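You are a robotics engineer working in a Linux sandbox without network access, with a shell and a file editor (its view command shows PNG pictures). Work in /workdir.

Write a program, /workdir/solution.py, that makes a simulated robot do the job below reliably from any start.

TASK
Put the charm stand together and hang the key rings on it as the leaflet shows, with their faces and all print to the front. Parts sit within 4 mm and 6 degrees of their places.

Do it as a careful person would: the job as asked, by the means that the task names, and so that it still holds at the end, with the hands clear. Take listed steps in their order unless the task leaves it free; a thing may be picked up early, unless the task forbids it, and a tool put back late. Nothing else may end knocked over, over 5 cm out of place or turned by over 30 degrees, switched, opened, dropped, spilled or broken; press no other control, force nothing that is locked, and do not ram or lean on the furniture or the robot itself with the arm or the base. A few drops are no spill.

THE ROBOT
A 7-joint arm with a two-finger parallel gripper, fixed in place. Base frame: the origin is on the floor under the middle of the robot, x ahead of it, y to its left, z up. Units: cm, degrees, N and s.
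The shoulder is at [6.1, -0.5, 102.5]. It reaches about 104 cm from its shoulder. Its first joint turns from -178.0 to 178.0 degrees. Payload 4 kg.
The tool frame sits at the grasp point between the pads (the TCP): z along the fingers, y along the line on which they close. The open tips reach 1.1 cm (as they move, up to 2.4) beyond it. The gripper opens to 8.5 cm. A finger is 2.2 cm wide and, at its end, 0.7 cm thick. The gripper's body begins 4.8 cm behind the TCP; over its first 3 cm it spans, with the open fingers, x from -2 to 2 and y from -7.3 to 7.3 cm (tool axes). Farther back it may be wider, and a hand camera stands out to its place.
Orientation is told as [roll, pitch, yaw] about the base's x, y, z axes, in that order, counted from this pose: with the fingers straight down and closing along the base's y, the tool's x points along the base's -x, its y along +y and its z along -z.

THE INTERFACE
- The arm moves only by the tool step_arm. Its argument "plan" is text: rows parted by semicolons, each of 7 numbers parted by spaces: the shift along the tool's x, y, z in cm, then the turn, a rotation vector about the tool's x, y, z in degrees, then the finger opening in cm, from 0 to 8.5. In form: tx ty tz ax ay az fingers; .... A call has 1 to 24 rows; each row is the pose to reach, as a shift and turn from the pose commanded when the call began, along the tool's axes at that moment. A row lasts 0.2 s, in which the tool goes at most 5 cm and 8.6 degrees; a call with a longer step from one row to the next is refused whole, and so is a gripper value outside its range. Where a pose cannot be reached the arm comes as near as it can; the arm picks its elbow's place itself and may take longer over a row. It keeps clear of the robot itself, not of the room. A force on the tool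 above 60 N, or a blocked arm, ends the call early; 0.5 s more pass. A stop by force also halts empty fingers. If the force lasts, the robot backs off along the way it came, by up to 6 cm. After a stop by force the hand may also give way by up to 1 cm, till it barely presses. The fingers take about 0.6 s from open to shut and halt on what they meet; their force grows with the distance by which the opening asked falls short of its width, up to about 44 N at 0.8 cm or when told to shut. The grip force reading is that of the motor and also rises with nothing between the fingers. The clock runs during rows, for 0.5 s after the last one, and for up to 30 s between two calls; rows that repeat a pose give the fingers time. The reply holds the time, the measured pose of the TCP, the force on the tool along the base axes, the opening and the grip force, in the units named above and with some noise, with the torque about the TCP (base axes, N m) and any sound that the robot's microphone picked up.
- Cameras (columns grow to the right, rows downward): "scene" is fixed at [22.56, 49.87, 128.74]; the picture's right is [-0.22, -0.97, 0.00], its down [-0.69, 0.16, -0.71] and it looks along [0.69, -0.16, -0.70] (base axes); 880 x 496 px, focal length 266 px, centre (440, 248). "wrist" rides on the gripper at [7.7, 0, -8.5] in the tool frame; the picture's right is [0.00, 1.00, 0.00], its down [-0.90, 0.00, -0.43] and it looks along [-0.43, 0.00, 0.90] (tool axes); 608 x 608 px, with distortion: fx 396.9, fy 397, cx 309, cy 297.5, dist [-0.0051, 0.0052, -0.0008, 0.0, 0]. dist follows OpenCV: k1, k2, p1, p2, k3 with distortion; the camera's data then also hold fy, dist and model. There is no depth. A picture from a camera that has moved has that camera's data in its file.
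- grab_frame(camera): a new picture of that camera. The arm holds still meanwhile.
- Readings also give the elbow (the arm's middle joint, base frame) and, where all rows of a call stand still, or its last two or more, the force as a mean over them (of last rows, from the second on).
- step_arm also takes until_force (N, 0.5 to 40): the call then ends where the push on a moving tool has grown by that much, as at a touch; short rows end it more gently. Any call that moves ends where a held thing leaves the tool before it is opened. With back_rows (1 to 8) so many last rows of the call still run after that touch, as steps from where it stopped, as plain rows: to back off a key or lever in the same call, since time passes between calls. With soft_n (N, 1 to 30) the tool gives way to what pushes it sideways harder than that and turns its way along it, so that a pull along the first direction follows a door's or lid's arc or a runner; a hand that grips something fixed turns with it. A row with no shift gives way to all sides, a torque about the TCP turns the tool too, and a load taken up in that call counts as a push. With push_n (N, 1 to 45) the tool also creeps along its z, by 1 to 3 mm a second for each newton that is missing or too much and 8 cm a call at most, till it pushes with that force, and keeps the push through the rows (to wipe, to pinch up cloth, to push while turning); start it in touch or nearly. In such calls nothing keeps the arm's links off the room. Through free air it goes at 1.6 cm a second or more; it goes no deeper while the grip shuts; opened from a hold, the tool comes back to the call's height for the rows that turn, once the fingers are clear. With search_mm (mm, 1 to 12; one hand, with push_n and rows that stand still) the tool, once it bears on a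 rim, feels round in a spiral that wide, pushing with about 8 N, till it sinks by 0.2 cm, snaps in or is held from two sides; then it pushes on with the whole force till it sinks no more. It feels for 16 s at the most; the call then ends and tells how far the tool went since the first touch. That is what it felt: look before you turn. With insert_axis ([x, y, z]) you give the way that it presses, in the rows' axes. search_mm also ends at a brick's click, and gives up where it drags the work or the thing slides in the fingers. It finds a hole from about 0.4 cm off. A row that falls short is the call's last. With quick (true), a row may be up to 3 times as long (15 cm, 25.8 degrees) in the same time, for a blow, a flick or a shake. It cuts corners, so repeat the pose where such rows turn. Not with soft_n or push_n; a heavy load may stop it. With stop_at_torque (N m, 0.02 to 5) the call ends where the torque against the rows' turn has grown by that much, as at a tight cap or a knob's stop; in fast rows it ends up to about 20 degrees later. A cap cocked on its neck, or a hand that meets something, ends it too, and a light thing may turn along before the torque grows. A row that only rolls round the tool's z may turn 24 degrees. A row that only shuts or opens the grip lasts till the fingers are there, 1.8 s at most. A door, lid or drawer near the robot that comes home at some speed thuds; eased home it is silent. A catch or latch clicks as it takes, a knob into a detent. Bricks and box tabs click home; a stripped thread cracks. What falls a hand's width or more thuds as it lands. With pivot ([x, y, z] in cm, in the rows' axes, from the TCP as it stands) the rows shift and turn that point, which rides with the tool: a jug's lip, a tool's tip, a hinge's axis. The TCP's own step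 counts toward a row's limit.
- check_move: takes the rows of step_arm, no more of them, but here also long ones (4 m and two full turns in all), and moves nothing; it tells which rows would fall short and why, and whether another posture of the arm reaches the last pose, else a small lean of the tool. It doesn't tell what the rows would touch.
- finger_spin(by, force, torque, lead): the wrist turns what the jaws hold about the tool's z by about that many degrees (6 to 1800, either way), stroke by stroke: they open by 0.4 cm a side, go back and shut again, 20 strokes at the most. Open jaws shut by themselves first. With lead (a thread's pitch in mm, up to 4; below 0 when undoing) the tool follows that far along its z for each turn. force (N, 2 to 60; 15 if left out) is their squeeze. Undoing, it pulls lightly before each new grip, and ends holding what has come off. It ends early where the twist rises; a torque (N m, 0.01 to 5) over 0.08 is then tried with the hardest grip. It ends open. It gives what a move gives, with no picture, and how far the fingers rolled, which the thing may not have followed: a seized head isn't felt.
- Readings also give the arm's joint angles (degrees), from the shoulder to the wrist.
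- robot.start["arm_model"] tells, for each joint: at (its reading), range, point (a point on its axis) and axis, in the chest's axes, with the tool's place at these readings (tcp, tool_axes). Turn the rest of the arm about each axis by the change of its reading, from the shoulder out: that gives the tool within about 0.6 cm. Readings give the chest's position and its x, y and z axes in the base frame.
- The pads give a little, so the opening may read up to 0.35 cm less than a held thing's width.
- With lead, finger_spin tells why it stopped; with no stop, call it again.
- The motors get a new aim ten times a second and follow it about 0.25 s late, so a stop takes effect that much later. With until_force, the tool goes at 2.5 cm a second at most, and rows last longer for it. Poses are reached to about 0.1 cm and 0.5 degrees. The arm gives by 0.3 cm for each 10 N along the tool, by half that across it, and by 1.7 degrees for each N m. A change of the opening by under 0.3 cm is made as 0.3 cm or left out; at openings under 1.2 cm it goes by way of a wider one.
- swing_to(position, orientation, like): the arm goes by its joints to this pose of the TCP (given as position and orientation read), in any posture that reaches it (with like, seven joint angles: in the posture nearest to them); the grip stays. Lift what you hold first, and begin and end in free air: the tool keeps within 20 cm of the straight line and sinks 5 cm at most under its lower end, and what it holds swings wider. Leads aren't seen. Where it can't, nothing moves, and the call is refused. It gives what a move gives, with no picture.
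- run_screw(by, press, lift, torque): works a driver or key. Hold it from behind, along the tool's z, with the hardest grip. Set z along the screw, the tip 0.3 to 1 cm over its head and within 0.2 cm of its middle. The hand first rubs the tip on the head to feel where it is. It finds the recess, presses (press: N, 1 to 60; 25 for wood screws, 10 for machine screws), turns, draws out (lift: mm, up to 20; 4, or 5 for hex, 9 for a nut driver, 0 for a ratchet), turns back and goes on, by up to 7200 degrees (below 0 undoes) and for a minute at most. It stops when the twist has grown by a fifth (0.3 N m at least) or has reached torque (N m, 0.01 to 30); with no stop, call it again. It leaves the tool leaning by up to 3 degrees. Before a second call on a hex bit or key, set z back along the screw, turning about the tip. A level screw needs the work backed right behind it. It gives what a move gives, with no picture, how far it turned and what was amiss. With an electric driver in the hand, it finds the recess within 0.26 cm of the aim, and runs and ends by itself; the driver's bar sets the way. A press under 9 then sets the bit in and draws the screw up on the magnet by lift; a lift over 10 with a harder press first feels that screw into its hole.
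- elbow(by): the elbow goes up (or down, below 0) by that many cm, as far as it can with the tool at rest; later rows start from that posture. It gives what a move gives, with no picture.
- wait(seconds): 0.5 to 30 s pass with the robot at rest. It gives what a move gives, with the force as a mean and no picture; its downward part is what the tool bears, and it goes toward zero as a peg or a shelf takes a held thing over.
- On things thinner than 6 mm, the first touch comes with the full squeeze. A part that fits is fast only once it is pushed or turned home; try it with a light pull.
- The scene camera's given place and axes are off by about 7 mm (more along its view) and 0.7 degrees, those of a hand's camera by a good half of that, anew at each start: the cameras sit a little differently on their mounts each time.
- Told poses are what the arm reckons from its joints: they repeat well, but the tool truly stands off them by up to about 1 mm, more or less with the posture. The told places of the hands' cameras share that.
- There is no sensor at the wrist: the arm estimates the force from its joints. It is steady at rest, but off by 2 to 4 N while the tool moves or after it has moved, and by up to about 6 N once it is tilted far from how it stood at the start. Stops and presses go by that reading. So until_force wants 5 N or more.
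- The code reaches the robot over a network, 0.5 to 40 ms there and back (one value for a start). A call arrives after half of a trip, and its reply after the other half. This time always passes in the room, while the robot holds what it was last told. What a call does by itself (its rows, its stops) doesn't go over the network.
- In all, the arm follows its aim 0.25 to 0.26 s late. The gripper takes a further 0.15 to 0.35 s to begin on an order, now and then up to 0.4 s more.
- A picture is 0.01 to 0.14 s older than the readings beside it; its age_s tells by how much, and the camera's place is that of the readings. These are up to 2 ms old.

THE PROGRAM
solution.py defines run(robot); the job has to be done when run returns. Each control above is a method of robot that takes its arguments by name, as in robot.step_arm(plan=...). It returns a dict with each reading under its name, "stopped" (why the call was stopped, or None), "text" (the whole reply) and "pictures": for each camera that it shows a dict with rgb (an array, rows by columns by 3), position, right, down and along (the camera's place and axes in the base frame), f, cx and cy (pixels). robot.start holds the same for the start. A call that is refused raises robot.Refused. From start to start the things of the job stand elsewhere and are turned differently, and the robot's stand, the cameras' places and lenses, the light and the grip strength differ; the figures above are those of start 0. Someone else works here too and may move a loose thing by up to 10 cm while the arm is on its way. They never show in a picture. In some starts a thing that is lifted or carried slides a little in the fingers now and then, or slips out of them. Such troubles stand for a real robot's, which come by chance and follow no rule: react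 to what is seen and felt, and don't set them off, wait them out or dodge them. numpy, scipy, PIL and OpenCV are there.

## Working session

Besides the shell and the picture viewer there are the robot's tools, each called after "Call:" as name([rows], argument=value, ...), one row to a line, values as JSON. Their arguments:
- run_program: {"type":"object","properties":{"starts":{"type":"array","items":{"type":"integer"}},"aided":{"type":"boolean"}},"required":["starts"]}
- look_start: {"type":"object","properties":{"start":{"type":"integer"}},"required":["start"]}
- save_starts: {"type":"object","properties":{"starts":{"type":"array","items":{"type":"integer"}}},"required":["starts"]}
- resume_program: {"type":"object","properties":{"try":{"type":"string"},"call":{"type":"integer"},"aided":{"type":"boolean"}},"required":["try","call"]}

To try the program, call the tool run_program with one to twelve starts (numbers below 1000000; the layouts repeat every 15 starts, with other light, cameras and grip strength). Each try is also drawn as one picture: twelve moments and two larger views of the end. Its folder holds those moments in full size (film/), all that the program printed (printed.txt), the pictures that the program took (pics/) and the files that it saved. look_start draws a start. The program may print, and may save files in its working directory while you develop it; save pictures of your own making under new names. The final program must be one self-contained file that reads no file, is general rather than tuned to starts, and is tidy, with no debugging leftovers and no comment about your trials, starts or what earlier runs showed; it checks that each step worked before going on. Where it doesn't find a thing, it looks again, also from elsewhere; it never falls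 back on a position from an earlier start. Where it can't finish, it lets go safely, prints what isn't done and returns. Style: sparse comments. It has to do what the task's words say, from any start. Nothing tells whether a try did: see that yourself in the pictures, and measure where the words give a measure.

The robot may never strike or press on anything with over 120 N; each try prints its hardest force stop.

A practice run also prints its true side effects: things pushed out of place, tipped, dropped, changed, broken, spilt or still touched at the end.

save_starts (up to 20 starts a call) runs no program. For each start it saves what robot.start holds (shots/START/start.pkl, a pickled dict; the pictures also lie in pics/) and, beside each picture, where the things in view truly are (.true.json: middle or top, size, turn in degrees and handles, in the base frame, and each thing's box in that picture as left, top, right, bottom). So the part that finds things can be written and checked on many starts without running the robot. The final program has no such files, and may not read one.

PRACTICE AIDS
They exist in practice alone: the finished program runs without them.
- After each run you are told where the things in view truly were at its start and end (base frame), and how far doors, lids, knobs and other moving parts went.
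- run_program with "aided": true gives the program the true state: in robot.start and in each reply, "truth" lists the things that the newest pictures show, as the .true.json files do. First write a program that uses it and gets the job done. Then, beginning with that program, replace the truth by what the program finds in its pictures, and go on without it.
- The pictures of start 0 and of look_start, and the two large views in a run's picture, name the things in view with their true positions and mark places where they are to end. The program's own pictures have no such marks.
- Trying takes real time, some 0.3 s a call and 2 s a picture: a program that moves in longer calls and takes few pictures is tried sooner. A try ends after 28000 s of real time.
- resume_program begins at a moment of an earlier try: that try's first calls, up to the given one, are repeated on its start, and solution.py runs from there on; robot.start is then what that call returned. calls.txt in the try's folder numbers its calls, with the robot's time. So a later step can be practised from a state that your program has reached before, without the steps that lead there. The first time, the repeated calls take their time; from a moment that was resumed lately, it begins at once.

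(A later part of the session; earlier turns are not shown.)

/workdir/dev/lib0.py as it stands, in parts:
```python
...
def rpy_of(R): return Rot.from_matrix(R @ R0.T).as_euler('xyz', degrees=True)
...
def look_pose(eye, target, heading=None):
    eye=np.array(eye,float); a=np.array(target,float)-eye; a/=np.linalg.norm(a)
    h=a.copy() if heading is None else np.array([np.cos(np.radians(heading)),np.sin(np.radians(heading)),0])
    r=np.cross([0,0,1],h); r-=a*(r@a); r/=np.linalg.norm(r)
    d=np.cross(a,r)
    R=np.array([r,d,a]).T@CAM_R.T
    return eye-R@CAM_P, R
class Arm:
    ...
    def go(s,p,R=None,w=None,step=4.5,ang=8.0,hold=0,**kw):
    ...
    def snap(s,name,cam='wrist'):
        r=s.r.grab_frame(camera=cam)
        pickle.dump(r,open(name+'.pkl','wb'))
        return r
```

```bash
cd /workdir; cat dev/lib0.py > solution.py; cat >> solution.py <<'EOF'
def run(robot):
    a=Arm(robot)
    t=time.time()
    r=a.go([52,-5,112]); print(r['text']); print(r.keys(), list(r['pictures'].keys()))
    views=[((55,15,115),(85,42,86)),((64,26,108),(85,44,86)),((55,25,122),(64,32,75)),((30,30,122),(40,42,75)),((42,8,115),(52,15,75)),((70,5,122),(84,15,85))]
    for i,(e,t) in enumerate(views):
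        p,R=look_pose(e,t)
        print(p,rpy_of(R))
        r=a.go(p,R); print(r['text'])
        a.snap('v%d'%i)
EOF
```

```text
(no output)
```

Call:
run_program(starts=[0], aided=true)

```text
start 0: the program ran to its end; ended at 18 s after 13 calls; force stops 0; side effects: none; picture: runs/002_start0/film.png
truly, at the start (base frame, cm): slotted stand base middle [64.3, 31.9, 75.2], turned -32.0 degrees; stepped side panel middle [84.2, 20.0, 85.4], turned -74.0 degrees; stepped side panel middle [86.2, 12.7, 85.4], turned -74.0 degrees; peg rail middle [43.1, 41.3, 76.1], turned 41.0 degrees; peg rail middle [39.1, 45.9, 76.1], turned 41.0 degrees; header sign middle [34.3, 51.4, 78.4], turned 41.0 degrees; price tag middle [69.1, 5.0, 76.5], turned -45.0 degrees; pink clay dish middle [73.6, -7.9, 75.1], turned -110.0 degrees; green clay dish middle [67.1, -2.8, 75.1], turned 66.0 degrees; orange cat key ring middle [44.4, 19.3, 77.3], turned -44.0 degrees; green cat key ring middle [57.7, 6.3, 77.3], turned -44.0 degrees; orange cat key ring middle [48.9, 14.9, 77.3], turned -44.0 degrees; green cat key ring middle [53.3, 10.6, 77.3], turned -44.0 degrees; blue bear key ring middle [53.1, 19.2, 77.3], turned -44.0 degrees; yellow bear key ring middle [57.5, 14.9, 77.3], turned -44.0 degrees; blue bear key ring middle [61.9, 10.5, 77.3], turned -44.0 degrees
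truly, at the end (base frame, cm): slotted stand base middle [64.3, 31.9, 75.2], turned -32.0 degrees; stepped side panel middle [84.2, 20.0, 85.4], turned -74.0 degrees; stepped side panel middle [86.2, 12.7, 85.4], turned -74.0 degrees; peg rail middle [43.1, 41.3, 76.1], turned 41.0 degrees; peg rail middle [39.1, 45.9, 76.1], turned 41.0 degrees; header sign middle [34.3, 51.4, 78.4], turned 41.0 degrees; pink clay dish middle [73.6, -7.9, 75.1], turned -110.0 degrees; green clay dish middle [67.1, -2.8, 75.1], turned 66.0 degrees; orange cat key ring middle [44.4, 19.3, 77.3], turned -44.0 degrees; green cat key ring middle [57.7, 6.3, 77.3], turned -44.0 degrees; orange cat key ring middle [48.9, 14.9, 77.3], turned -44.0 degrees; green cat key ring middle [53.3, 10.6, 77.3], turned -44.0 degrees; blue bear key ring middle [53.1, 19.2, 77.3], turned -44.0 degrees; yellow bear key ring middle [57.5, 14.9, 77.3], turned -44.0 degrees; blue bear key ring middle [61.9, 10.5, 77.3], turned -44.0 degrees; yellow bear key ring middle [48.6, 23.5, 77.3], turned -44.0 degrees
0, 45.1, 25.7, 48.3, -30.4, 66.6, -150.6]
elbow: [31.51, 15.8, 132.01]
joints allow a turn about the tool's z of: [30.0, -350.0]
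chest position: [0.01, -0.01, 102.45]
chest axes: [[1.0, 0.0, 0.0], [0.0, 1.0, 0.0], [0.0, 0.0, 1.0]]
[ 59.57019861  28.55459892 112.09885   ] [-3.18055468e-15  1.18554331e+01  3.78749837e+01]
time: 8.1
position: [65.42, 30.63, 108.23]
orientation: [0.0, -5.9, 39.4]
ft_force: [0.6, 1.5, 1.7]
ft_torque: [-0.12, 0.3, 0.09]
width: 8.53
grasp_force: 0.1
joint angles: [27.0, 58.5, 15.6, 3.3, -16.5, 112.5, -167.2]
elbow: [38.31, 15.89, 124.29]
out of reach, approached as far as the arm can: row 3 (row 3: joint 4 at its end (1 is at the shoulder); short by 1.0 cm and 3.0 degrees)
joints allow a turn about the tool's z of: [10.0, -340.0]
chest position: [0.01, -0.01, 102.45]
chest axes: [[1.0, 0.0, 0.0], [0.0, 1.0, 0.0], [0.0, 0.0, 1.0]]
[ 34.21852075  35.06222491 112.61210238] [9.54166404e-15 7.10714426e+00 5.01944289e+01]
time: 11.5
position: [40.43, 36.92, 103.9]
orientation: [-3.6, -9.9, 51.4]
ft_force: [2.6, 1.2, 1.5]
ft_torque: [-0.13, 0.51, -0.02]
width: 8.53
grasp_force: 0.0
joint angles: [60.2, 20.3, 16.5, 84.3, -3.4, 65.9, -173.0]
elbow: [13.8, 12.6, 141.89]
joints allow a turn about the tool's z of: [50.0, -360.0]
chest position: [0.01, -0.01, 102.45]
chest axes: [[1.0, 0.0, 0.0], [0.0, 1.0, 0.0], [0.0, 0.0, 1.0]]
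[ 47.20693654  11.64485557 105.45235632] [-3.18055468e-15  8.52112901e+00  3.49920202e+01]
time: 14.2
position: [55.6, 15.4, 95.69]
orientation: [0.9, -9.0, 36.4]
ft_force: [1.8, 1.1, 0.7]
ft_torque: [-0.14, 0.64, 0.07]
width: 8.53
grasp_force: 0.1
joint angles: [28.5, 27.8, 21.1, 89.1, -17.1, 58.0, -145.5]
elbow: [23.69, 8.89, 139.61]
joints allow a turn about the tool's z of: [60.0, -360.0]
chest position: [0.01, -0.01, 102.45]
chest axes: [[1.0, 0.0, 0.0], [0.0, 1.0, 0.0], [0.0, 0.0, 1.0]]
[ 76.19899037   9.42785026 113.42554254] [3.18055468e-15 5.53442848e-01 3.55376778e+01]
time: 18.1
position: [77.13, 12.2, 107.16]
orientation: [0.9, -16.0, 36.5]
ft_force: [2.0, -0.1, 2.2]
ft_torque: [-0.09, 0.48, 0.03]
width: 8.53
grasp_force: 0.1
joint angles: [6.5, 60.5, 21.4, 3.1, -30.0, 103.2, -151.7]
elbow: [42.61, 3.61, 122.99]
out of reach, approached as far as the arm can: row 6 (row 6: joint 4 at its end (1 is at the shoulder); short by 1.3 cm and 0.0 degrees)
joints allow a turn about the tool's z of: [20.0, -320.0]
chest position: [0.01, -0.01, 102.45]
chest axes: [[1.0, 0.0, 0.0], [0.0, 1.0, 0.0], [0.0, 0.0, 1.0]]
```

```bash
cd /workdir; ls -R runs/002_start0 | head -60; head -40 runs/002_start0/printed.txt; cat runs/002_start0/calls.txt
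```

```text
runs/002_start0:
calls.txt
film
film.png
pics
printed.txt
solution.py
v0.pkl
v1.pkl
v2.pkl
v3.pkl
v4.pkl
v5.pkl

runs/002_start0/film:
00_0s.png
01_0s.png
02_6s.png
03_6s.png
04_6s.png
05_12s.png
06_12s.png
07_18s.png
08_18s.png
09_18s.png
10_18s.png
11_18s.png

runs/002_start0/pics:
000_scene.json
000_scene.png
000_wrist.json
000_wrist.png
003_wrist.json
003_wrist.png
006_wrist.json
006_wrist.png
008_wrist.json
008_wrist.png
011_wrist.json
011_wrist.png
013_wrist.json
013_wrist.png
016_wrist.json
016_wrist.png
time: 1.4
position: [51.99, -4.95, 112.01]
orientation: [-0.1, -0.2, 0.0]
ft_force: [0.9, -0.5, 0.8]
ft_torque: [0.18, 0.18, 0.02]
width: 8.53
grasp_force: 0.1
joint angles: [19.8, 23.1, 42.9, 68.7, -15.5, 93.7, -160.2]
elbow: [22.09, 5.0, 141.0]
joints allow a turn about the tool's z of: [40.0, -360.0]
chest position: [0.01, -0.01, 102.45]
chest axes: [[1.0, 0.0, 0.0], [0.0, 1.0, 0.0], [0.0, 0.0, 1.0]]
dict_keys(['stopped', 'text', 'time', 'position', 'orientation', 'ft_force', 'ft_torque', 'width', 'grasp_force', 'joint angles', 'elbow', "joints allow a turn about the tool's z of", 'chest position', 'chest axes', 'truth', 'pictures']) []
[ 63.06010886  22.25409797 111.26270579] [-3.18055468e-15 -2.88106610e+01  4.19872125e+01]
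time: 4.0
position: [63.12, 22.13, 111.27]
orientation: [0.2, -28.6, 41.6]
ft_force: [0.6, -0.5, 1.3]
ft_torque: [0.02, 0.48, 0.19]
width: 8.53
grasp_force: 0.0
joint angles: [31.0, 23.7, 26.2, 72.9, -28.7, 63.1, -139.2]
elbow: [20.99, 8.3, 140.9]
joints allow a turn about the tool's z of: [40.0, -360.0]
chest position: [0.01, -0.01, 102.45]
chest axes: [[1.0, 0.0, 0.0], [0.0, 1.0, 0.0], [0.0, 0.0, 1.0]]
[ 72.08468848  32.92973298 103.73722236] [-1.27222187e-14 -2.60094250e+01  4.06012946e+01]
time: 6.2
position: [72.07, 32.98, 103.78]
orientation: [0.1, -26.0, 40.9]
ft_force: [1.5, -0.7, 2.2]
ft_torque: [-0.04, 0.47, 0.27]
width: 8.53
grasp_force: 0.0
joint angles: [33.0, 45.1, 25.7, 48.3, -30.4, 66.6, -150.6]
elbow: [31.51, 15.8, 132.01]
joints allow a turn about the tool's z of: [30.0, -350.0]
chest position: [0.01, -0.01, 102.45]
chest axes: [[1.0, 0.0, 0.0], [0.0, 1.0, 0.0], [0.0, 0.0, 1.0]]
[ 59.57019861  28.55459892 112.09885   ] [-3.18055468e-15  1.18554331e+01  3.78749837e+01]
1 1.4 s step_arm
2 4.0 s step_arm
3 4.1 s grab_frame
4 6.2 s step_arm
5 6.2 s grab_frame
6 8.1 s step_arm
7 8.1 s grab_frame
8 11.5 s step_arm
9 11.5 s grab_frame
10 14.2 s step_arm
11 14.2 s grab_frame
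12 18.1 s step_arm
13 18.1 s grab_frame
```

View /workdir/runs/002_start0/film.png

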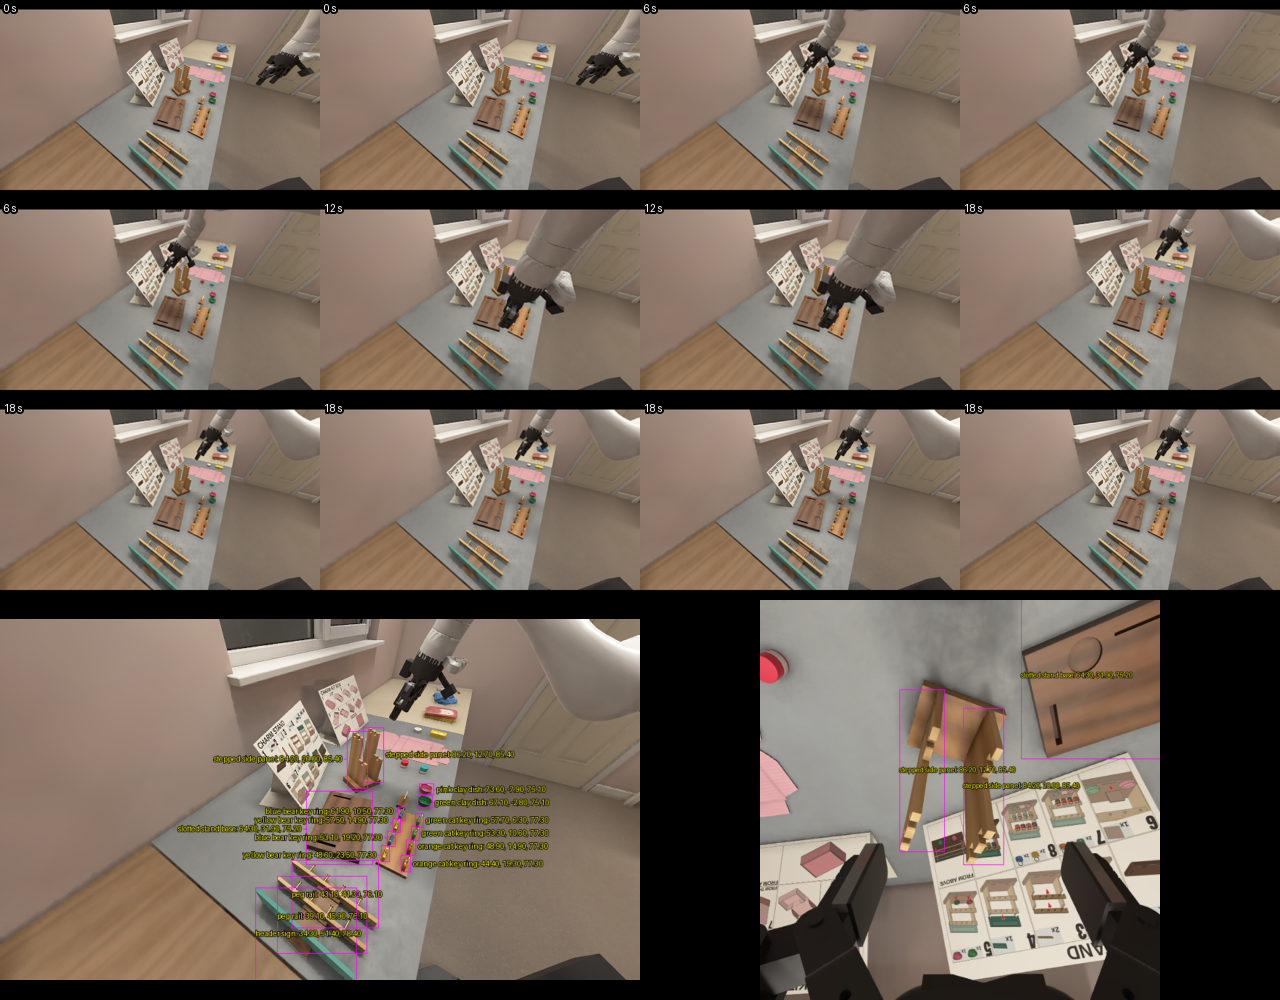

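```bash
cd /workdir; python3 -c "
from PIL import Image
import numpy as np
a=[Image.open(f'runs/002_start0/pics/{n}_wrist.png').rotate(180).resize((912,912),Image.LANCZOS) for n in ['003','006']]
Image.fromarray(np.hstack([np.array(x) for x in a])).save('pics/a.png')
a=[Image.open(f'runs/002_start0/pics/{n}_wrist.png').rotate(180).resize((800,800),Image.LANCZOS) for n in ['008','011','013','016']]
a=[np.array(x) for x in a]
Image.fromarray(np.vstack([np.hstack(a[:2]),np.hstack(a[2:])])).save('pics/b.png')
"
```

```text
(no output)
```

View /workdir/pics/a.png

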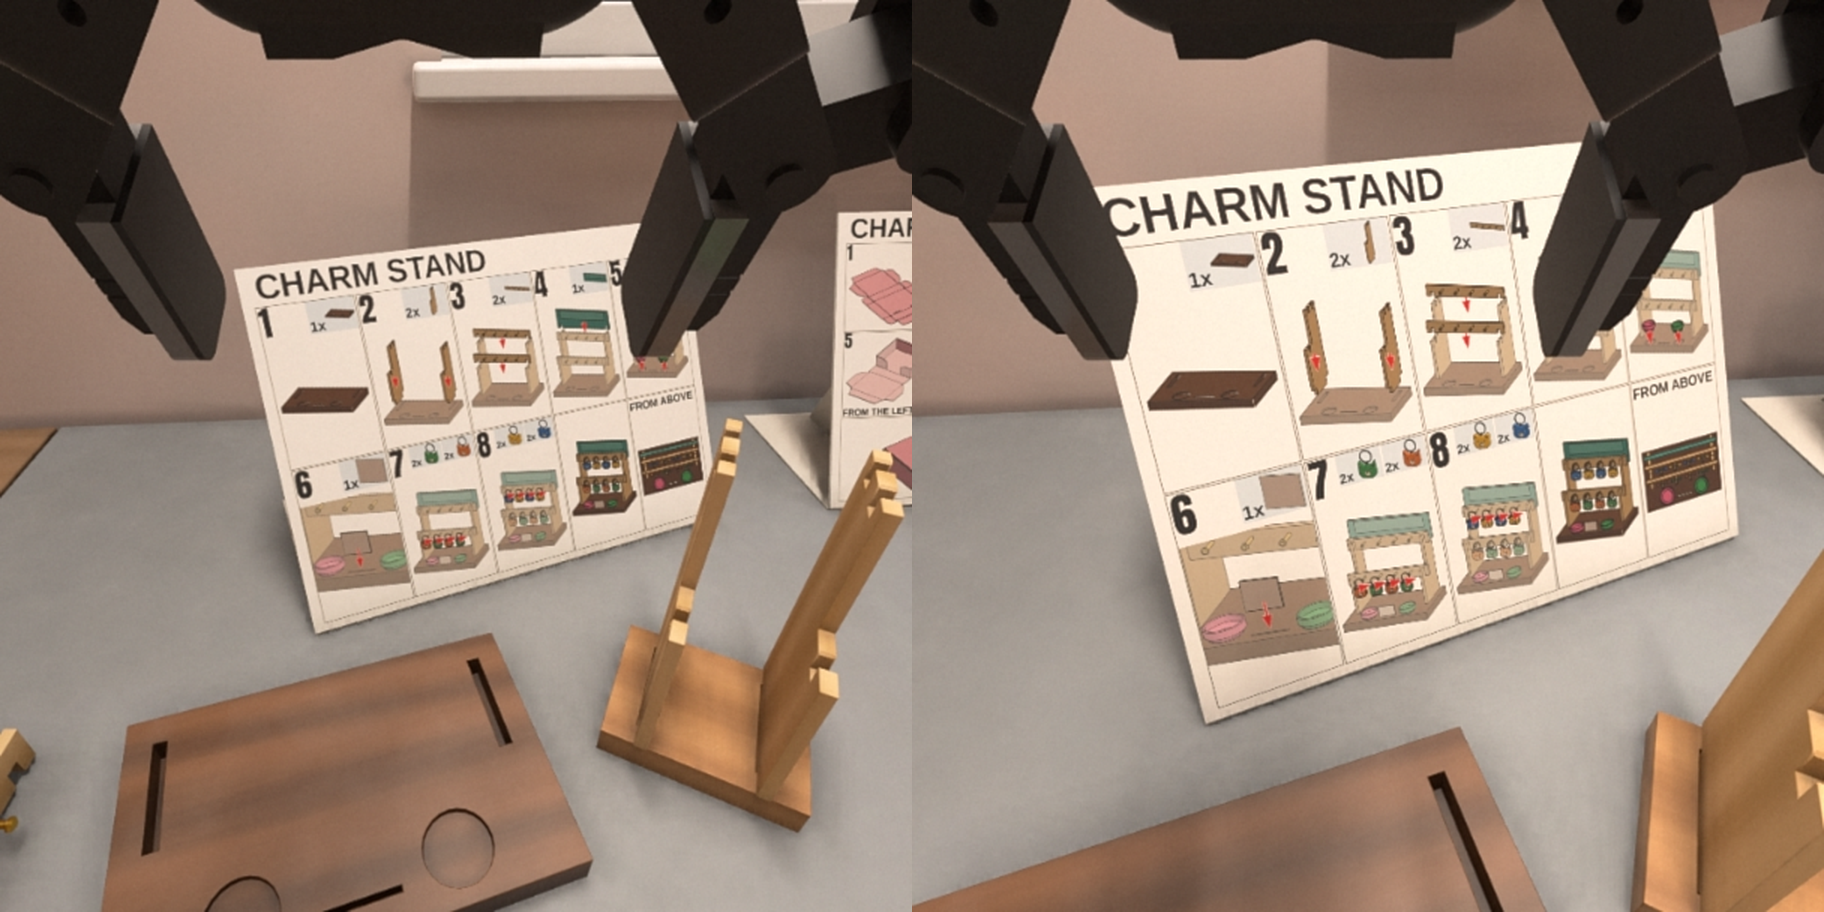

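View /workdir/pics/b.png

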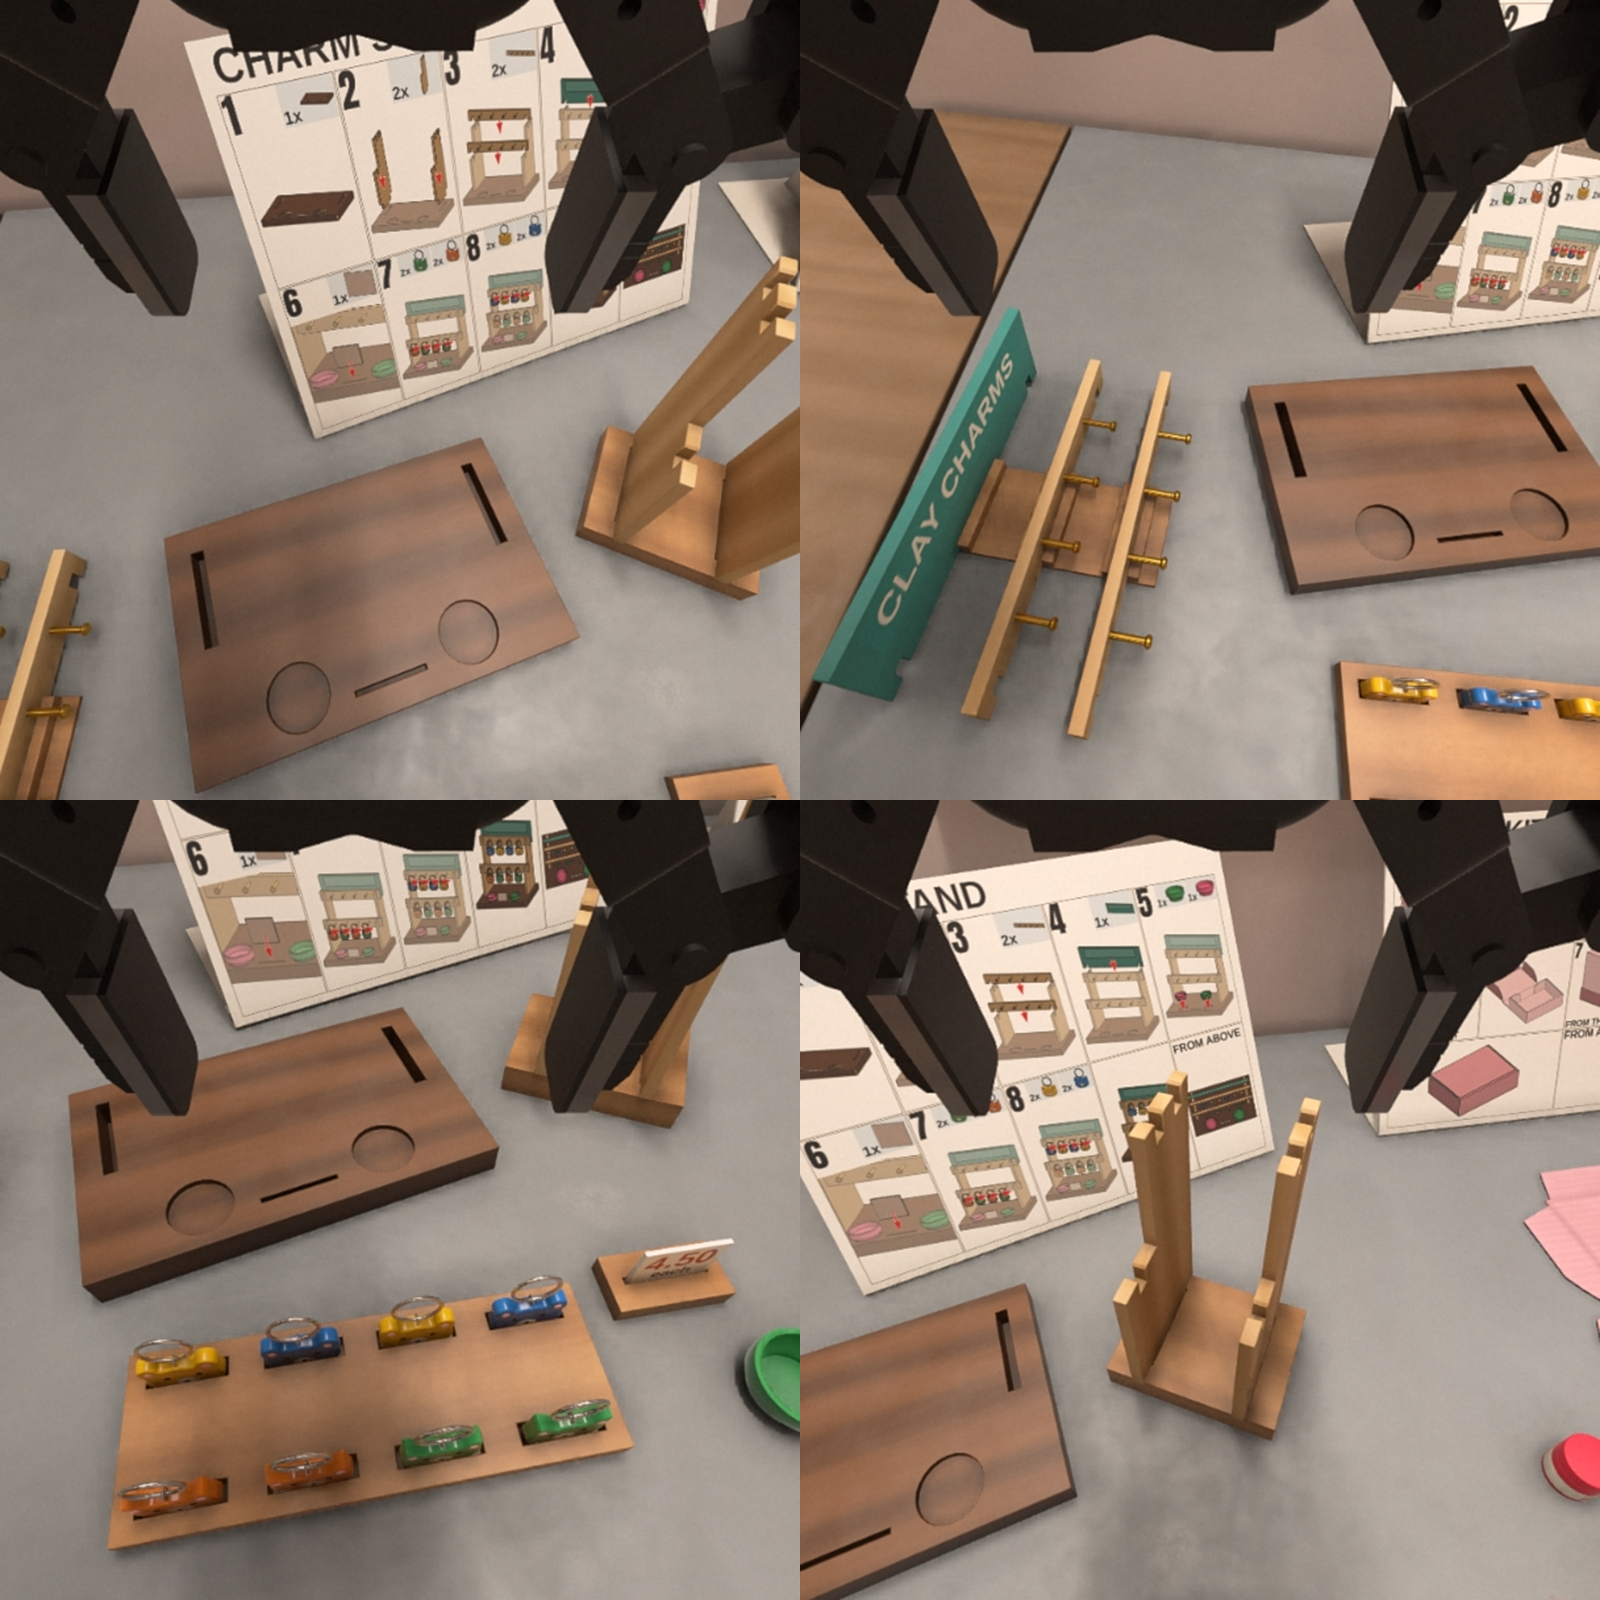

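```bash
cd /workdir; python3 - <<'EOF'
import pickle, numpy as np
def ray(c,u,v):
    d=c['along']+c['right']*(u-c['cx'])/c['f']+c['down']*(v-c['cy'])/c['f']; return d/np.linalg.norm(d)
def tri(obs):
    A=np.zeros((3,3));b=np.zeros(3)
    for c,u,v in obs:
        d=ray(c,u,v);M=np.eye(3)-np.outer(d,d);A+=M;b+=M@c['position']
    return np.linalg.solve(A,b)
V=[pickle.load(open(f'runs/002_start0/v{i}.pkl','rb'))['pictures']['wrist'] for i in range(6)]
f=lambda x,y,s:(608-x/s,608-y/s)
print(tri([(V[0],*f(316,633,1.5)),(V[1],*f(1205-912,724,1.5)),(V[2],*f(316,438,800/608))]))
print(tri([(V[0],*f(236,269,1.5)),(V[2],*f(185,41,800/608))]))
print(tri([(V[1],*f(1738-912,535,1.5)),(V[5],*f(1274-800,1150-800,800/608))]))
EOF
```

```text
[71.47503571 44.63544518 74.58854196]
[ 77.92797682  57.05868474 100.66826246]
[108.60818867  25.39898387  74.38049371]
```

Call:
look_start(start=3)

```text
time: 0.0
position: [44.19, -12.78, 108.33]
orientation: [0.0, 0.0, 0.0]
ft_force: [0.0, 0.0, 0.0]
ft_torque: [0.0, 0.0, 0.0]
width: 8.51
grasp_force: 0.0
joint angles: [0.1, 12.7, 24.2, 86.0, -5.2, 82.4, -155.7]
elbow: [15.51, -0.6, 143.49]
chest position: [-0.01, 0.0, 102.5]
chest axes: [[1.0, 0.0002, 0.0], [-0.0002, 1.0, 0.0], [0.0, 0.0, 1.0]]
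pictures: runs/003_start3/pics/000_scene.png, runs/003_start3/pics/000_wrist.png
```

View /workdir/runs/003_start3/pics/000_scene.png

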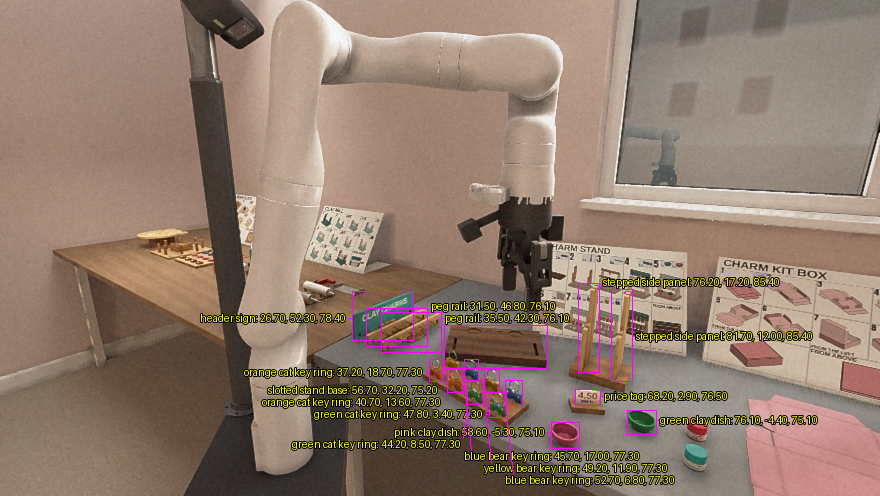

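```bash
cd /workdir; cat dev/lib0.py > solution.py; cat >> solution.py <<'EOF'
def run(robot):
    a=Arm(robot)
    r=a.go([52,-5,112])
    O=np.array([71.5,44.6,74.4]);U=np.array([.888,-.459,0]);V=np.array([.217,.42,.885]);N=np.cross(U,V)
    L=lambda u,v,n:O+U*u+V*v+N*n
    views=[(L(10,10,22),L(13,8,0)),(L(14,9,17),L(17,9,0)),(L(17,12,19),L(27,9,0)),(L(14,22,20),L(20,21,0)),(L(20,24,20),L(33,21,0)),
      ((58,22,108),(64,32,76)),((62,24,98),(73,29,76)),((50,28,98),(56,39,76)),((58,18,96),(62,28,76)),
      ((56,20,110),(64,32,76)),((66,28,103),(84,20,90)),((62,30,100),(84,20,84)),((58,20,112),(84,20,90)),
      ((55,26,97),(43,41,77),120),((45,18,97),(35,35,77),100),((38,26,104),(39,46,77),90),((30,20,108),(34,40,77)),
      ((36,6,95),(47,17,77)),((44,-2,93),(55,9,77)),((46,8,96),(55,17,77)),((58,-5,93),(69,4,77)),((58,-12,98),(70,-5,75))]
    for i,v in enumerate(views):
        p,R=look_pose(*v)
        r=a.go(p,R,hold=1); print(i,p.round(1),r['position'],r['joint angles'])
        a.snap('v%d'%i)
EOF
python3 - <<'EOF'
exec(open('/workdir/dev/lib0.py').read())
O=np.array([71.5,44.6,74.4]);U=np.array([.888,-.459,0]);V=np.array([.217,.42,.885]);N=np.cross(U,V)
L=lambda u,v,n:O+U*u+V*v+N*n
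views=[(L(10,10,22),L(13,8,0)),(L(14,9,17),L(17,9,0)),(L(17,12,19),L(27,9,0)),(L(14,22,20),L(20,21,0)),(L(20,24,20),L(33,21,0)),
      ((58,22,108),(64,32,76)),((62,24,98),(73,29,76)),((50,28,98),(56,39,76)),((58,18,96),(62,28,76)),
      ((56,20,110),(64,32,76)),((66,28,103),(84,20,90)),((62,30,100),(84,20,84)),((58,20,112),(84,20,90)),
      ((55,26,97),(43,41,77),120),((45,18,97),(35,35,77),100),((38,26,104),(39,46,77),90),((30,20,108),(34,40,77)),
      ((36,6,95),(47,17,77)),((44,-2,93),(55,9,77)),((46,8,96),(55,17,77)),((58,-5,93),(69,4,77)),((58,-12,98),(70,-5,75))]
for i,v in enumerate(views):
    p,R=look_pose(*v); w=p-R[:,2]*31
    print(i,np.round(v[0],1),p.round(1),rpy_of(R).round(),'leaf',round((p-O)@N,1),'reach',round(np.linalg.norm(w-[6,0,102.5]),1))
EOF
```

```text
0 [73.6 26.9 93.6] [80.2 35.8 90.4] [  0. -32.  53.] leaf 11.0 reach 69.9
1 [79.  28.6 90.4] [86.  37.4 88.2] [  0. -37.  51.] leaf 6.3 reach 72.9
2 [81.5 26.9 94. ] [91.1 32.4 90.9] [  0. -32.  30.] leaf 9.5 reach 76.2
3 [ 80.6  31.7 103.3] [ 88.7  39.4 100.8] [  0. -35.  43.] leaf 9.6 reach 78.6
4 [ 86.3  29.8 105.1] [ 96.5  34.3 102.4] [ -0. -34.  24.] leaf 11.1 reach 83.4
5 [ 58  22 108] [61.5 27.9 98.8] [ 0.  5. 59.] leaf 28.7 reach 70.1
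6 [62 24 98] [69.4 27.4 90. ] [-0. -3. 24.] leaf 21.7 reach 69.8
7 [50 28 98] [54.  35.3 90.1] [ 0. -4. 61.] leaf 21.9 reach 60.4
8 [58 18 96] [61.  25.5 87.9] [-0. -3. 68.] leaf 25.6 reach 61.8
9 [ 56  20 110] [ 60.1  26.1 101.2] [ 0.  3. 56.] leaf 31.8 reach 68.0
10 [ 66  28 103] [76.  23.5 99.7] [  0. -31. -24.] leaf 26.7 reach 67.4
11 [ 62  30 100] [72.  25.5 96.7] [  0. -31. -24.] leaf 25.4 reach 64.1
12 [ 58  20 112] [ 68.5  20.  107.4] [  0. -24.   0.] leaf 36.1 reach 63.1
13 [55 26 97] [49.1 34.  91.3] [  5. -18. 123.] leaf 25.4 reach 60.1
14 [45 18 97] [40.7 27.  91.4] [ 11. -18. 106.] leaf 34.4 reach 50.5
15 [ 38  26 104] [38.3 35.2 97.1] [ -1. -11.  89.] leaf 31.6 reach 49.8
16 [ 30  20 108] [ 31.7  28.6 100.6] [ 0. -8. 79.] leaf 41.1 reach 45.3
17 [36  6 95] [42.8 12.8 88.8] [  0. -15.  45.] leaf 43.4 reach 35.7
18 [44 -2 93] [51.1  5.1 87.4] [ -0. -19.  45.] leaf 45.5 reach 40.7
19 [46  8 96] [52.3 14.3 88.7] [ 0. -8. 45.] leaf 38.4 reach 47.6
20 [58 -5 93] [65.6  1.2 87. ] [ -0. -16.  39.] leaf 42.5 reach 54.9
21 [ 58 -12  98] [65.3 -7.7 90.3] [-0. -6. 30.] leaf 51.1 reach 60.4
```

```bash
cd /workdir; python3 - <<'EOF'
s=open('solution.py').read()
s=s.replace("(L(17,12,19),L(27,9,0)),(L(14,22,20),L(20,21,0)),(L(20,24,20),L(33,21,0)),","((79,33,93),L(27,11,0)),((74,30,103),L(18,23,0)),((76,30,106),L(30,23,0)),")
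s=s.replace("r=a.go(p,R,hold=1)","r=a.go(p,R,w=(0 if i<5 else 8.5),hold=1)")
open('solution.py','w').write(s)
EOF
```

```text
(no output)
```

Call:
run_program(starts=[0], aided=true)

```text
start 0: the program ran to its end; ended at 42 s after 45 calls; force stops 0; side effects: none; picture: runs/004_start0/film.png
truly, at the start (base frame, cm): slotted stand base middle [64.3, 31.9, 75.2], turned -32.0 degrees; stepped side panel middle [84.2, 20.0, 85.4], turned -74.0 degrees; stepped side panel middle [86.2, 12.7, 85.4], turned -74.0 degrees; peg rail middle [43.1, 41.3, 76.1], turned 41.0 degrees; peg rail middle [39.1, 45.9, 76.1], turned 41.0 degrees; header sign middle [34.3, 51.4, 78.4], turned 41.0 degrees; price tag middle [69.1, 5.0, 76.5], turned -45.0 degrees; pink clay dish middle [73.6, -7.9, 75.1], turned -110.0 degrees; green clay dish middle [67.1, -2.8, 75.1], turned 66.0 degrees; orange cat key ring middle [44.4, 19.3, 77.3], turned -44.0 degrees; green cat key ring middle [57.7, 6.3, 77.3], turned -44.0 degrees; orange cat key ring middle [48.9, 14.9, 77.3], turned -44.0 degrees; green cat key ring middle [53.3, 10.6, 77.3], turned -44.0 degrees; blue bear key ring middle [53.1, 19.2, 77.3], turned -44.0 degrees; yellow bear key ring middle [57.5, 14.9, 77.3], turned -44.0 degrees; blue bear key ring middle [61.9, 10.5, 77.3], turned -44.0 degrees
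truly, at the end (base frame, cm): slotted stand base middle [64.3, 31.9, 75.2], turned -32.0 degrees; stepped side panel middle [84.2, 20.0, 85.4], turned -74.0 degrees; stepped side panel middle [86.2, 12.7, 85.4], turned -74.0 degrees; peg rail middle [43.1, 41.3, 76.1], turned 41.0 degrees; peg rail middle [39.1, 45.9, 76.1], turned 41.0 degrees; header sign middle [34.3, 51.4, 78.4], turned 41.0 degrees; price tag middle [69.1, 5.0, 76.5], turned -45.0 degrees; pink clay dish middle [73.6, -7.9, 75.1], turned -110.0 degrees; green clay dish middle [67.1, -2.8, 75.1], turned 66.0 degrees; orange cat key ring middle [44.4, 19.3, 77.3], turned -44.0 degrees; green cat key ring middle [57.7, 6.3, 77.3], turned -44.0 degrees; orange cat key ring middle [48.9, 14.9, 77.3], turned -44.0 degrees; green cat key ring middle [53.3, 10.6, 77.3], turned -44.0 degrees; blue bear key ring middle [53.1, 19.2, 77.3], turned -44.0 degrees; yellow bear key ring middle [57.5, 14.9, 77.3], turned -44.0 degrees; blue bear key ring middle [61.9, 10.5, 77.3], turned -44.0 degrees
0 [80.2 35.8 90.4] [80.16, 35.76, 90.4] [23.8, 63.1, 16.7, 36.2, -38.0, 59.1, -132.5]
1 [86.  37.4 88.2] [86.02, 37.4, 88.09] [20.4, 75.4, 16.9, 14.9, -39.4, 61.1, -138.9]
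2 [90.1 35.3 91.4] [89.46, 35.59, 90.85] [34.1, 75.5, 67.9, 22.3, -67.4, 56.3, -175.1]
3 [ 82.7  37.5 102.6] [81.93, 37.14, 102.17] [30.3, 54.1, 33.4, 46.5, -61.9, 53.1, -126.3]
4 [ 86.7  34.1 105.1] [86.28, 34.16, 104.59] [33.8, 59.2, 50.9, 33.3, -57.3, 57.0, -157.7]
5 [61.5 27.9 98.8] [61.83, 25.33, 98.56] [41.0, 54.4, 50.9, 41.0, -34.7, 99.4, -124.5]
6 [69.4 27.4 90. ] [69.73, 25.59, 89.63] [35.6, 63.1, 51.4, 39.5, -45.1, 87.2, -155.5]
7 [54.  35.3 90.1] [53.43, 31.86, 89.88] [57.1, 46.4, 47.9, 77.1, -38.5, 69.6, -118.8]
8 [61.  25.5 87.9] [61.51, 22.88, 87.58] [42.0, 52.1, 45.3, 68.3, -38.5, 73.1, -103.5]
9 [ 60.1  26.1 101.2] [60.56, 23.46, 101.0] [42.0, 48.6, 50.3, 48.9, -32.9, 95.9, -124.1]
10 [76.  23.5 99.7] [74.16, 22.73, 99.56] [51.7, 69.2, 101.6, 56.5, -76.5, 84.5, -175.2]
11 [72.  25.5 96.7] [69.41, 23.16, 97.01] [60.2, 70.9, 103.0, 71.0, -76.3, 81.7, -169.8]
12 [ 68.5  20.  107.4] [68.89, 17.37, 108.19] [44.6, 55.4, 95.7, 55.2, -72.5, 97.6, -146.1]
13 [49.1 34.  91.3] [44.59, 23.82, 93.97] [54.0, 50.2, 64.2, 77.9, -46.0, 101.8, -29.1]
14 [40.7 27.  91.4] [38.83, 14.56, 95.07] [54.8, 44.4, 71.6, 94.2, -38.5, 98.6, -30.2]
15 [38.3 35.2 97.1] [34.56, 21.83, 100.84] [87.5, 35.8, 95.0, 104.0, -41.7, 90.7, -58.0]
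16 [ 31.7  28.6 100.6] [30.74, 13.79, 105.13] [96.4, 31.3, 113.3, 107.8, -30.9, 94.0, -60.7]
17 [42.8 12.8 88.8] [45.17, 1.6, 92.53] [45.5, 41.8, 84.4, 110.4, -52.1, 79.5, -60.7]
18 [51.1  5.1 87.4] [55.22, -3.3, 90.37] [26.6, 50.5, 73.3, 92.8, -60.2, 85.2, -60.7]
19 [52.3 14.3 88.7] [53.55, 5.98, 91.4] [45.4, 52.0, 79.6, 92.0, -54.0, 84.4, -76.7]
20 [65.6  1.2 87. ] [70.11, -2.4, 88.48] [16.5, 63.5, 68.4, 57.8, -66.7, 91.2, -87.1]
21 [65.3 -7.7 90.3] [73.02, -10.73, 91.95] [1.9, 68.2, 69.1, 26.0, -62.4, 102.9, -108.7]
```

```bash
cd /workdir; cat > dev/mont.py <<'EOF'
import sys,pickle,numpy as np
from PIL import Image
def mont(ims,out,cols=2,size=800,rot=True):
    a=[]
    for im in ims:
        im=Image.fromarray(im)
        if rot: im=im.rotate(180)
        a.append(np.array(im.resize((size,int(size*im.size[1]/im.size[0])),Image.LANCZOS)))
    while len(a)%cols: a.append(a[0]*0)
    Image.fromarray(np.vstack([np.hstack(a[i:i+cols]) for i in range(0,len(a),cols)])).save(out)
def V(run,i): return pickle.load(open(f'/workdir/runs/{run}/v{i}.pkl','rb'))['pictures']['wrist']
EOF
python3 -c "
import sys; sys.path.insert(0,'dev')
from mont import *
mont([V('004_start0',i)['rgb'][:400] for i in [0,1,2,4]],'pics/a.png',2,950)
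"
```

```text
(no output)
```

View /workdir/pics/a.png

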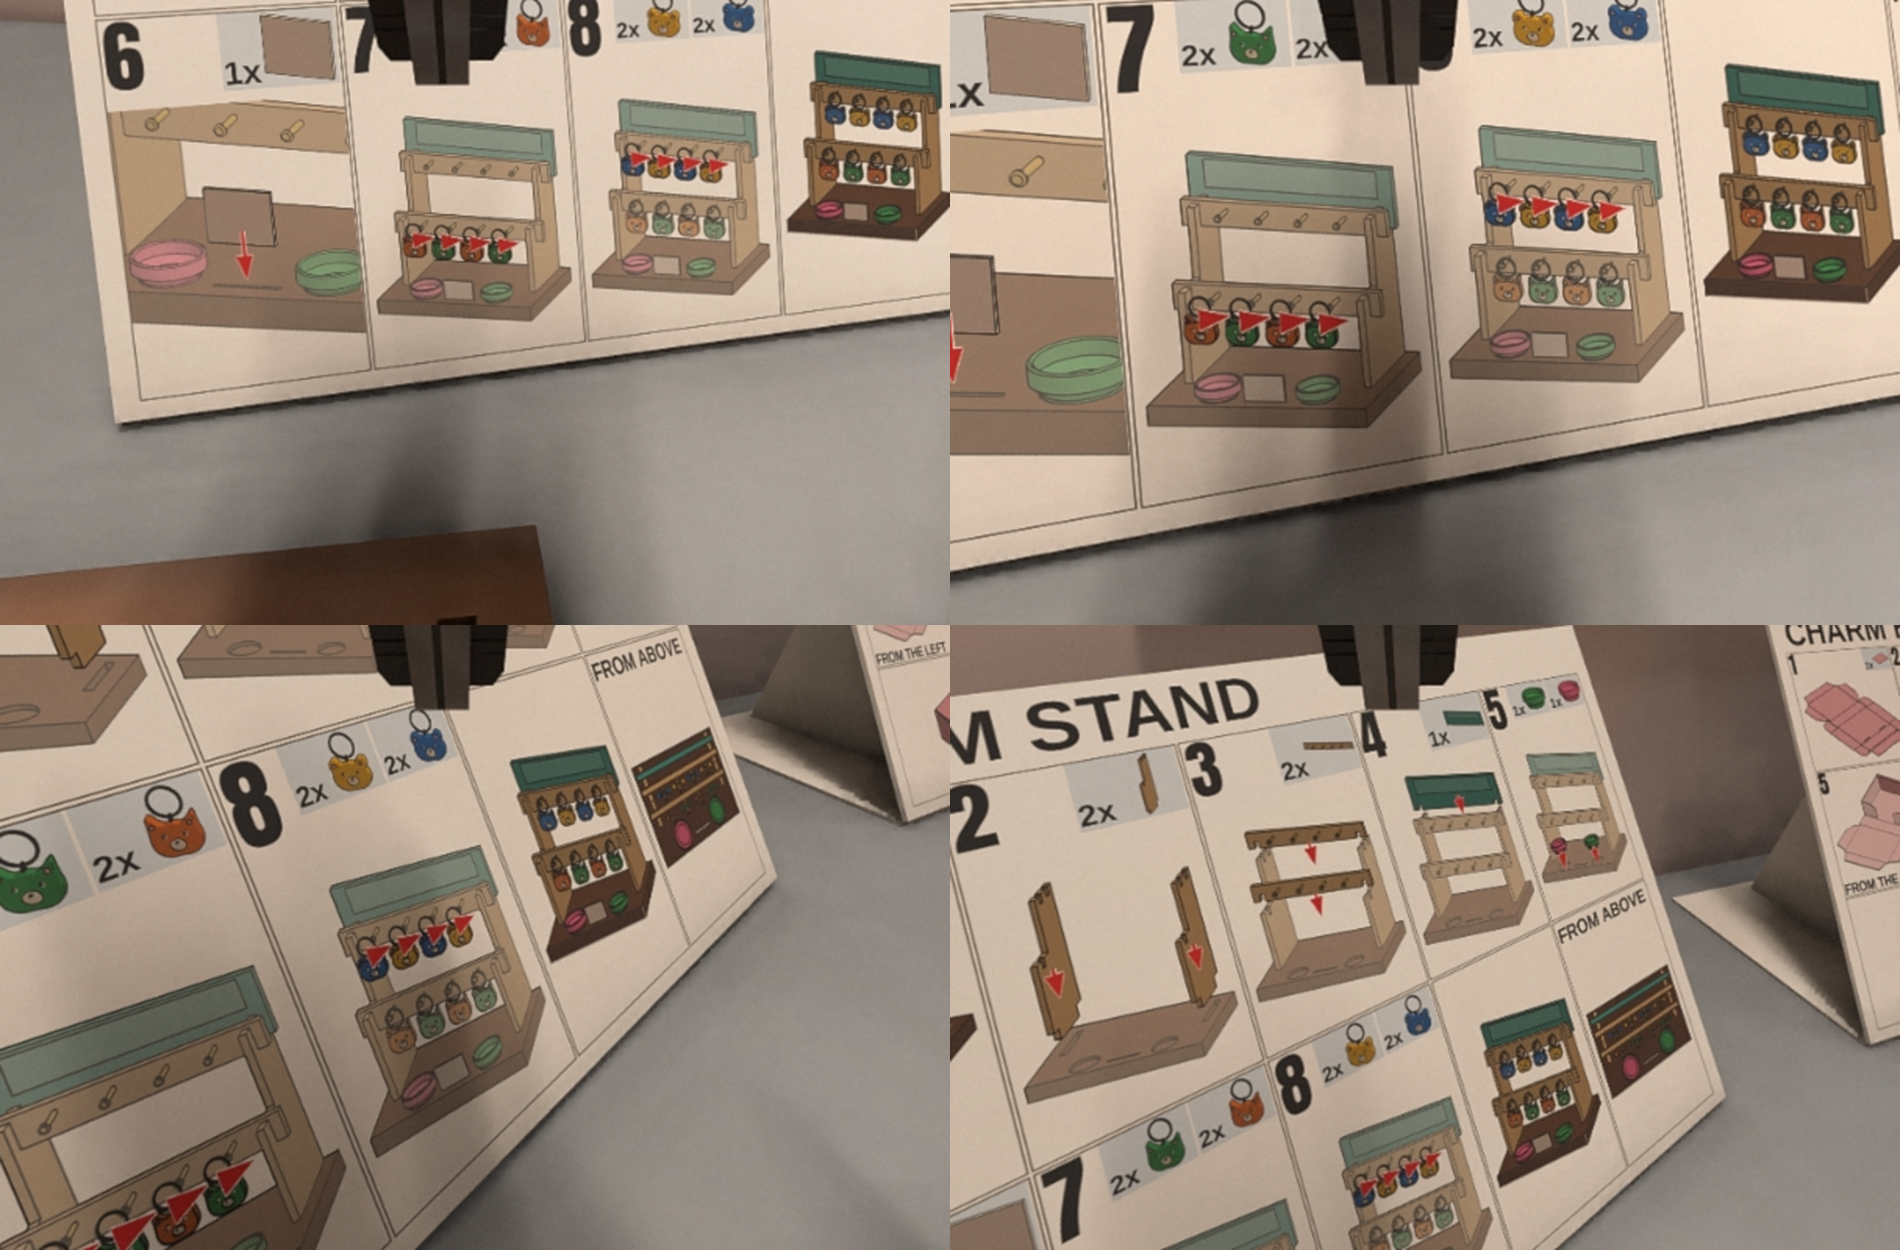

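```bash
cd /workdir; python3 -c "
import sys; sys.path.insert(0,'dev')
from mont import *
mont([V('004_start0',i)['rgb'] for i in [6,7,8,10,11,12]],'pics/a.png',3,640)
mont([V('004_start0',i)['rgb'] for i in [13,15,17,18,19,20]],'pics/b.png',3,640)
"
```

```text
(no output)
```

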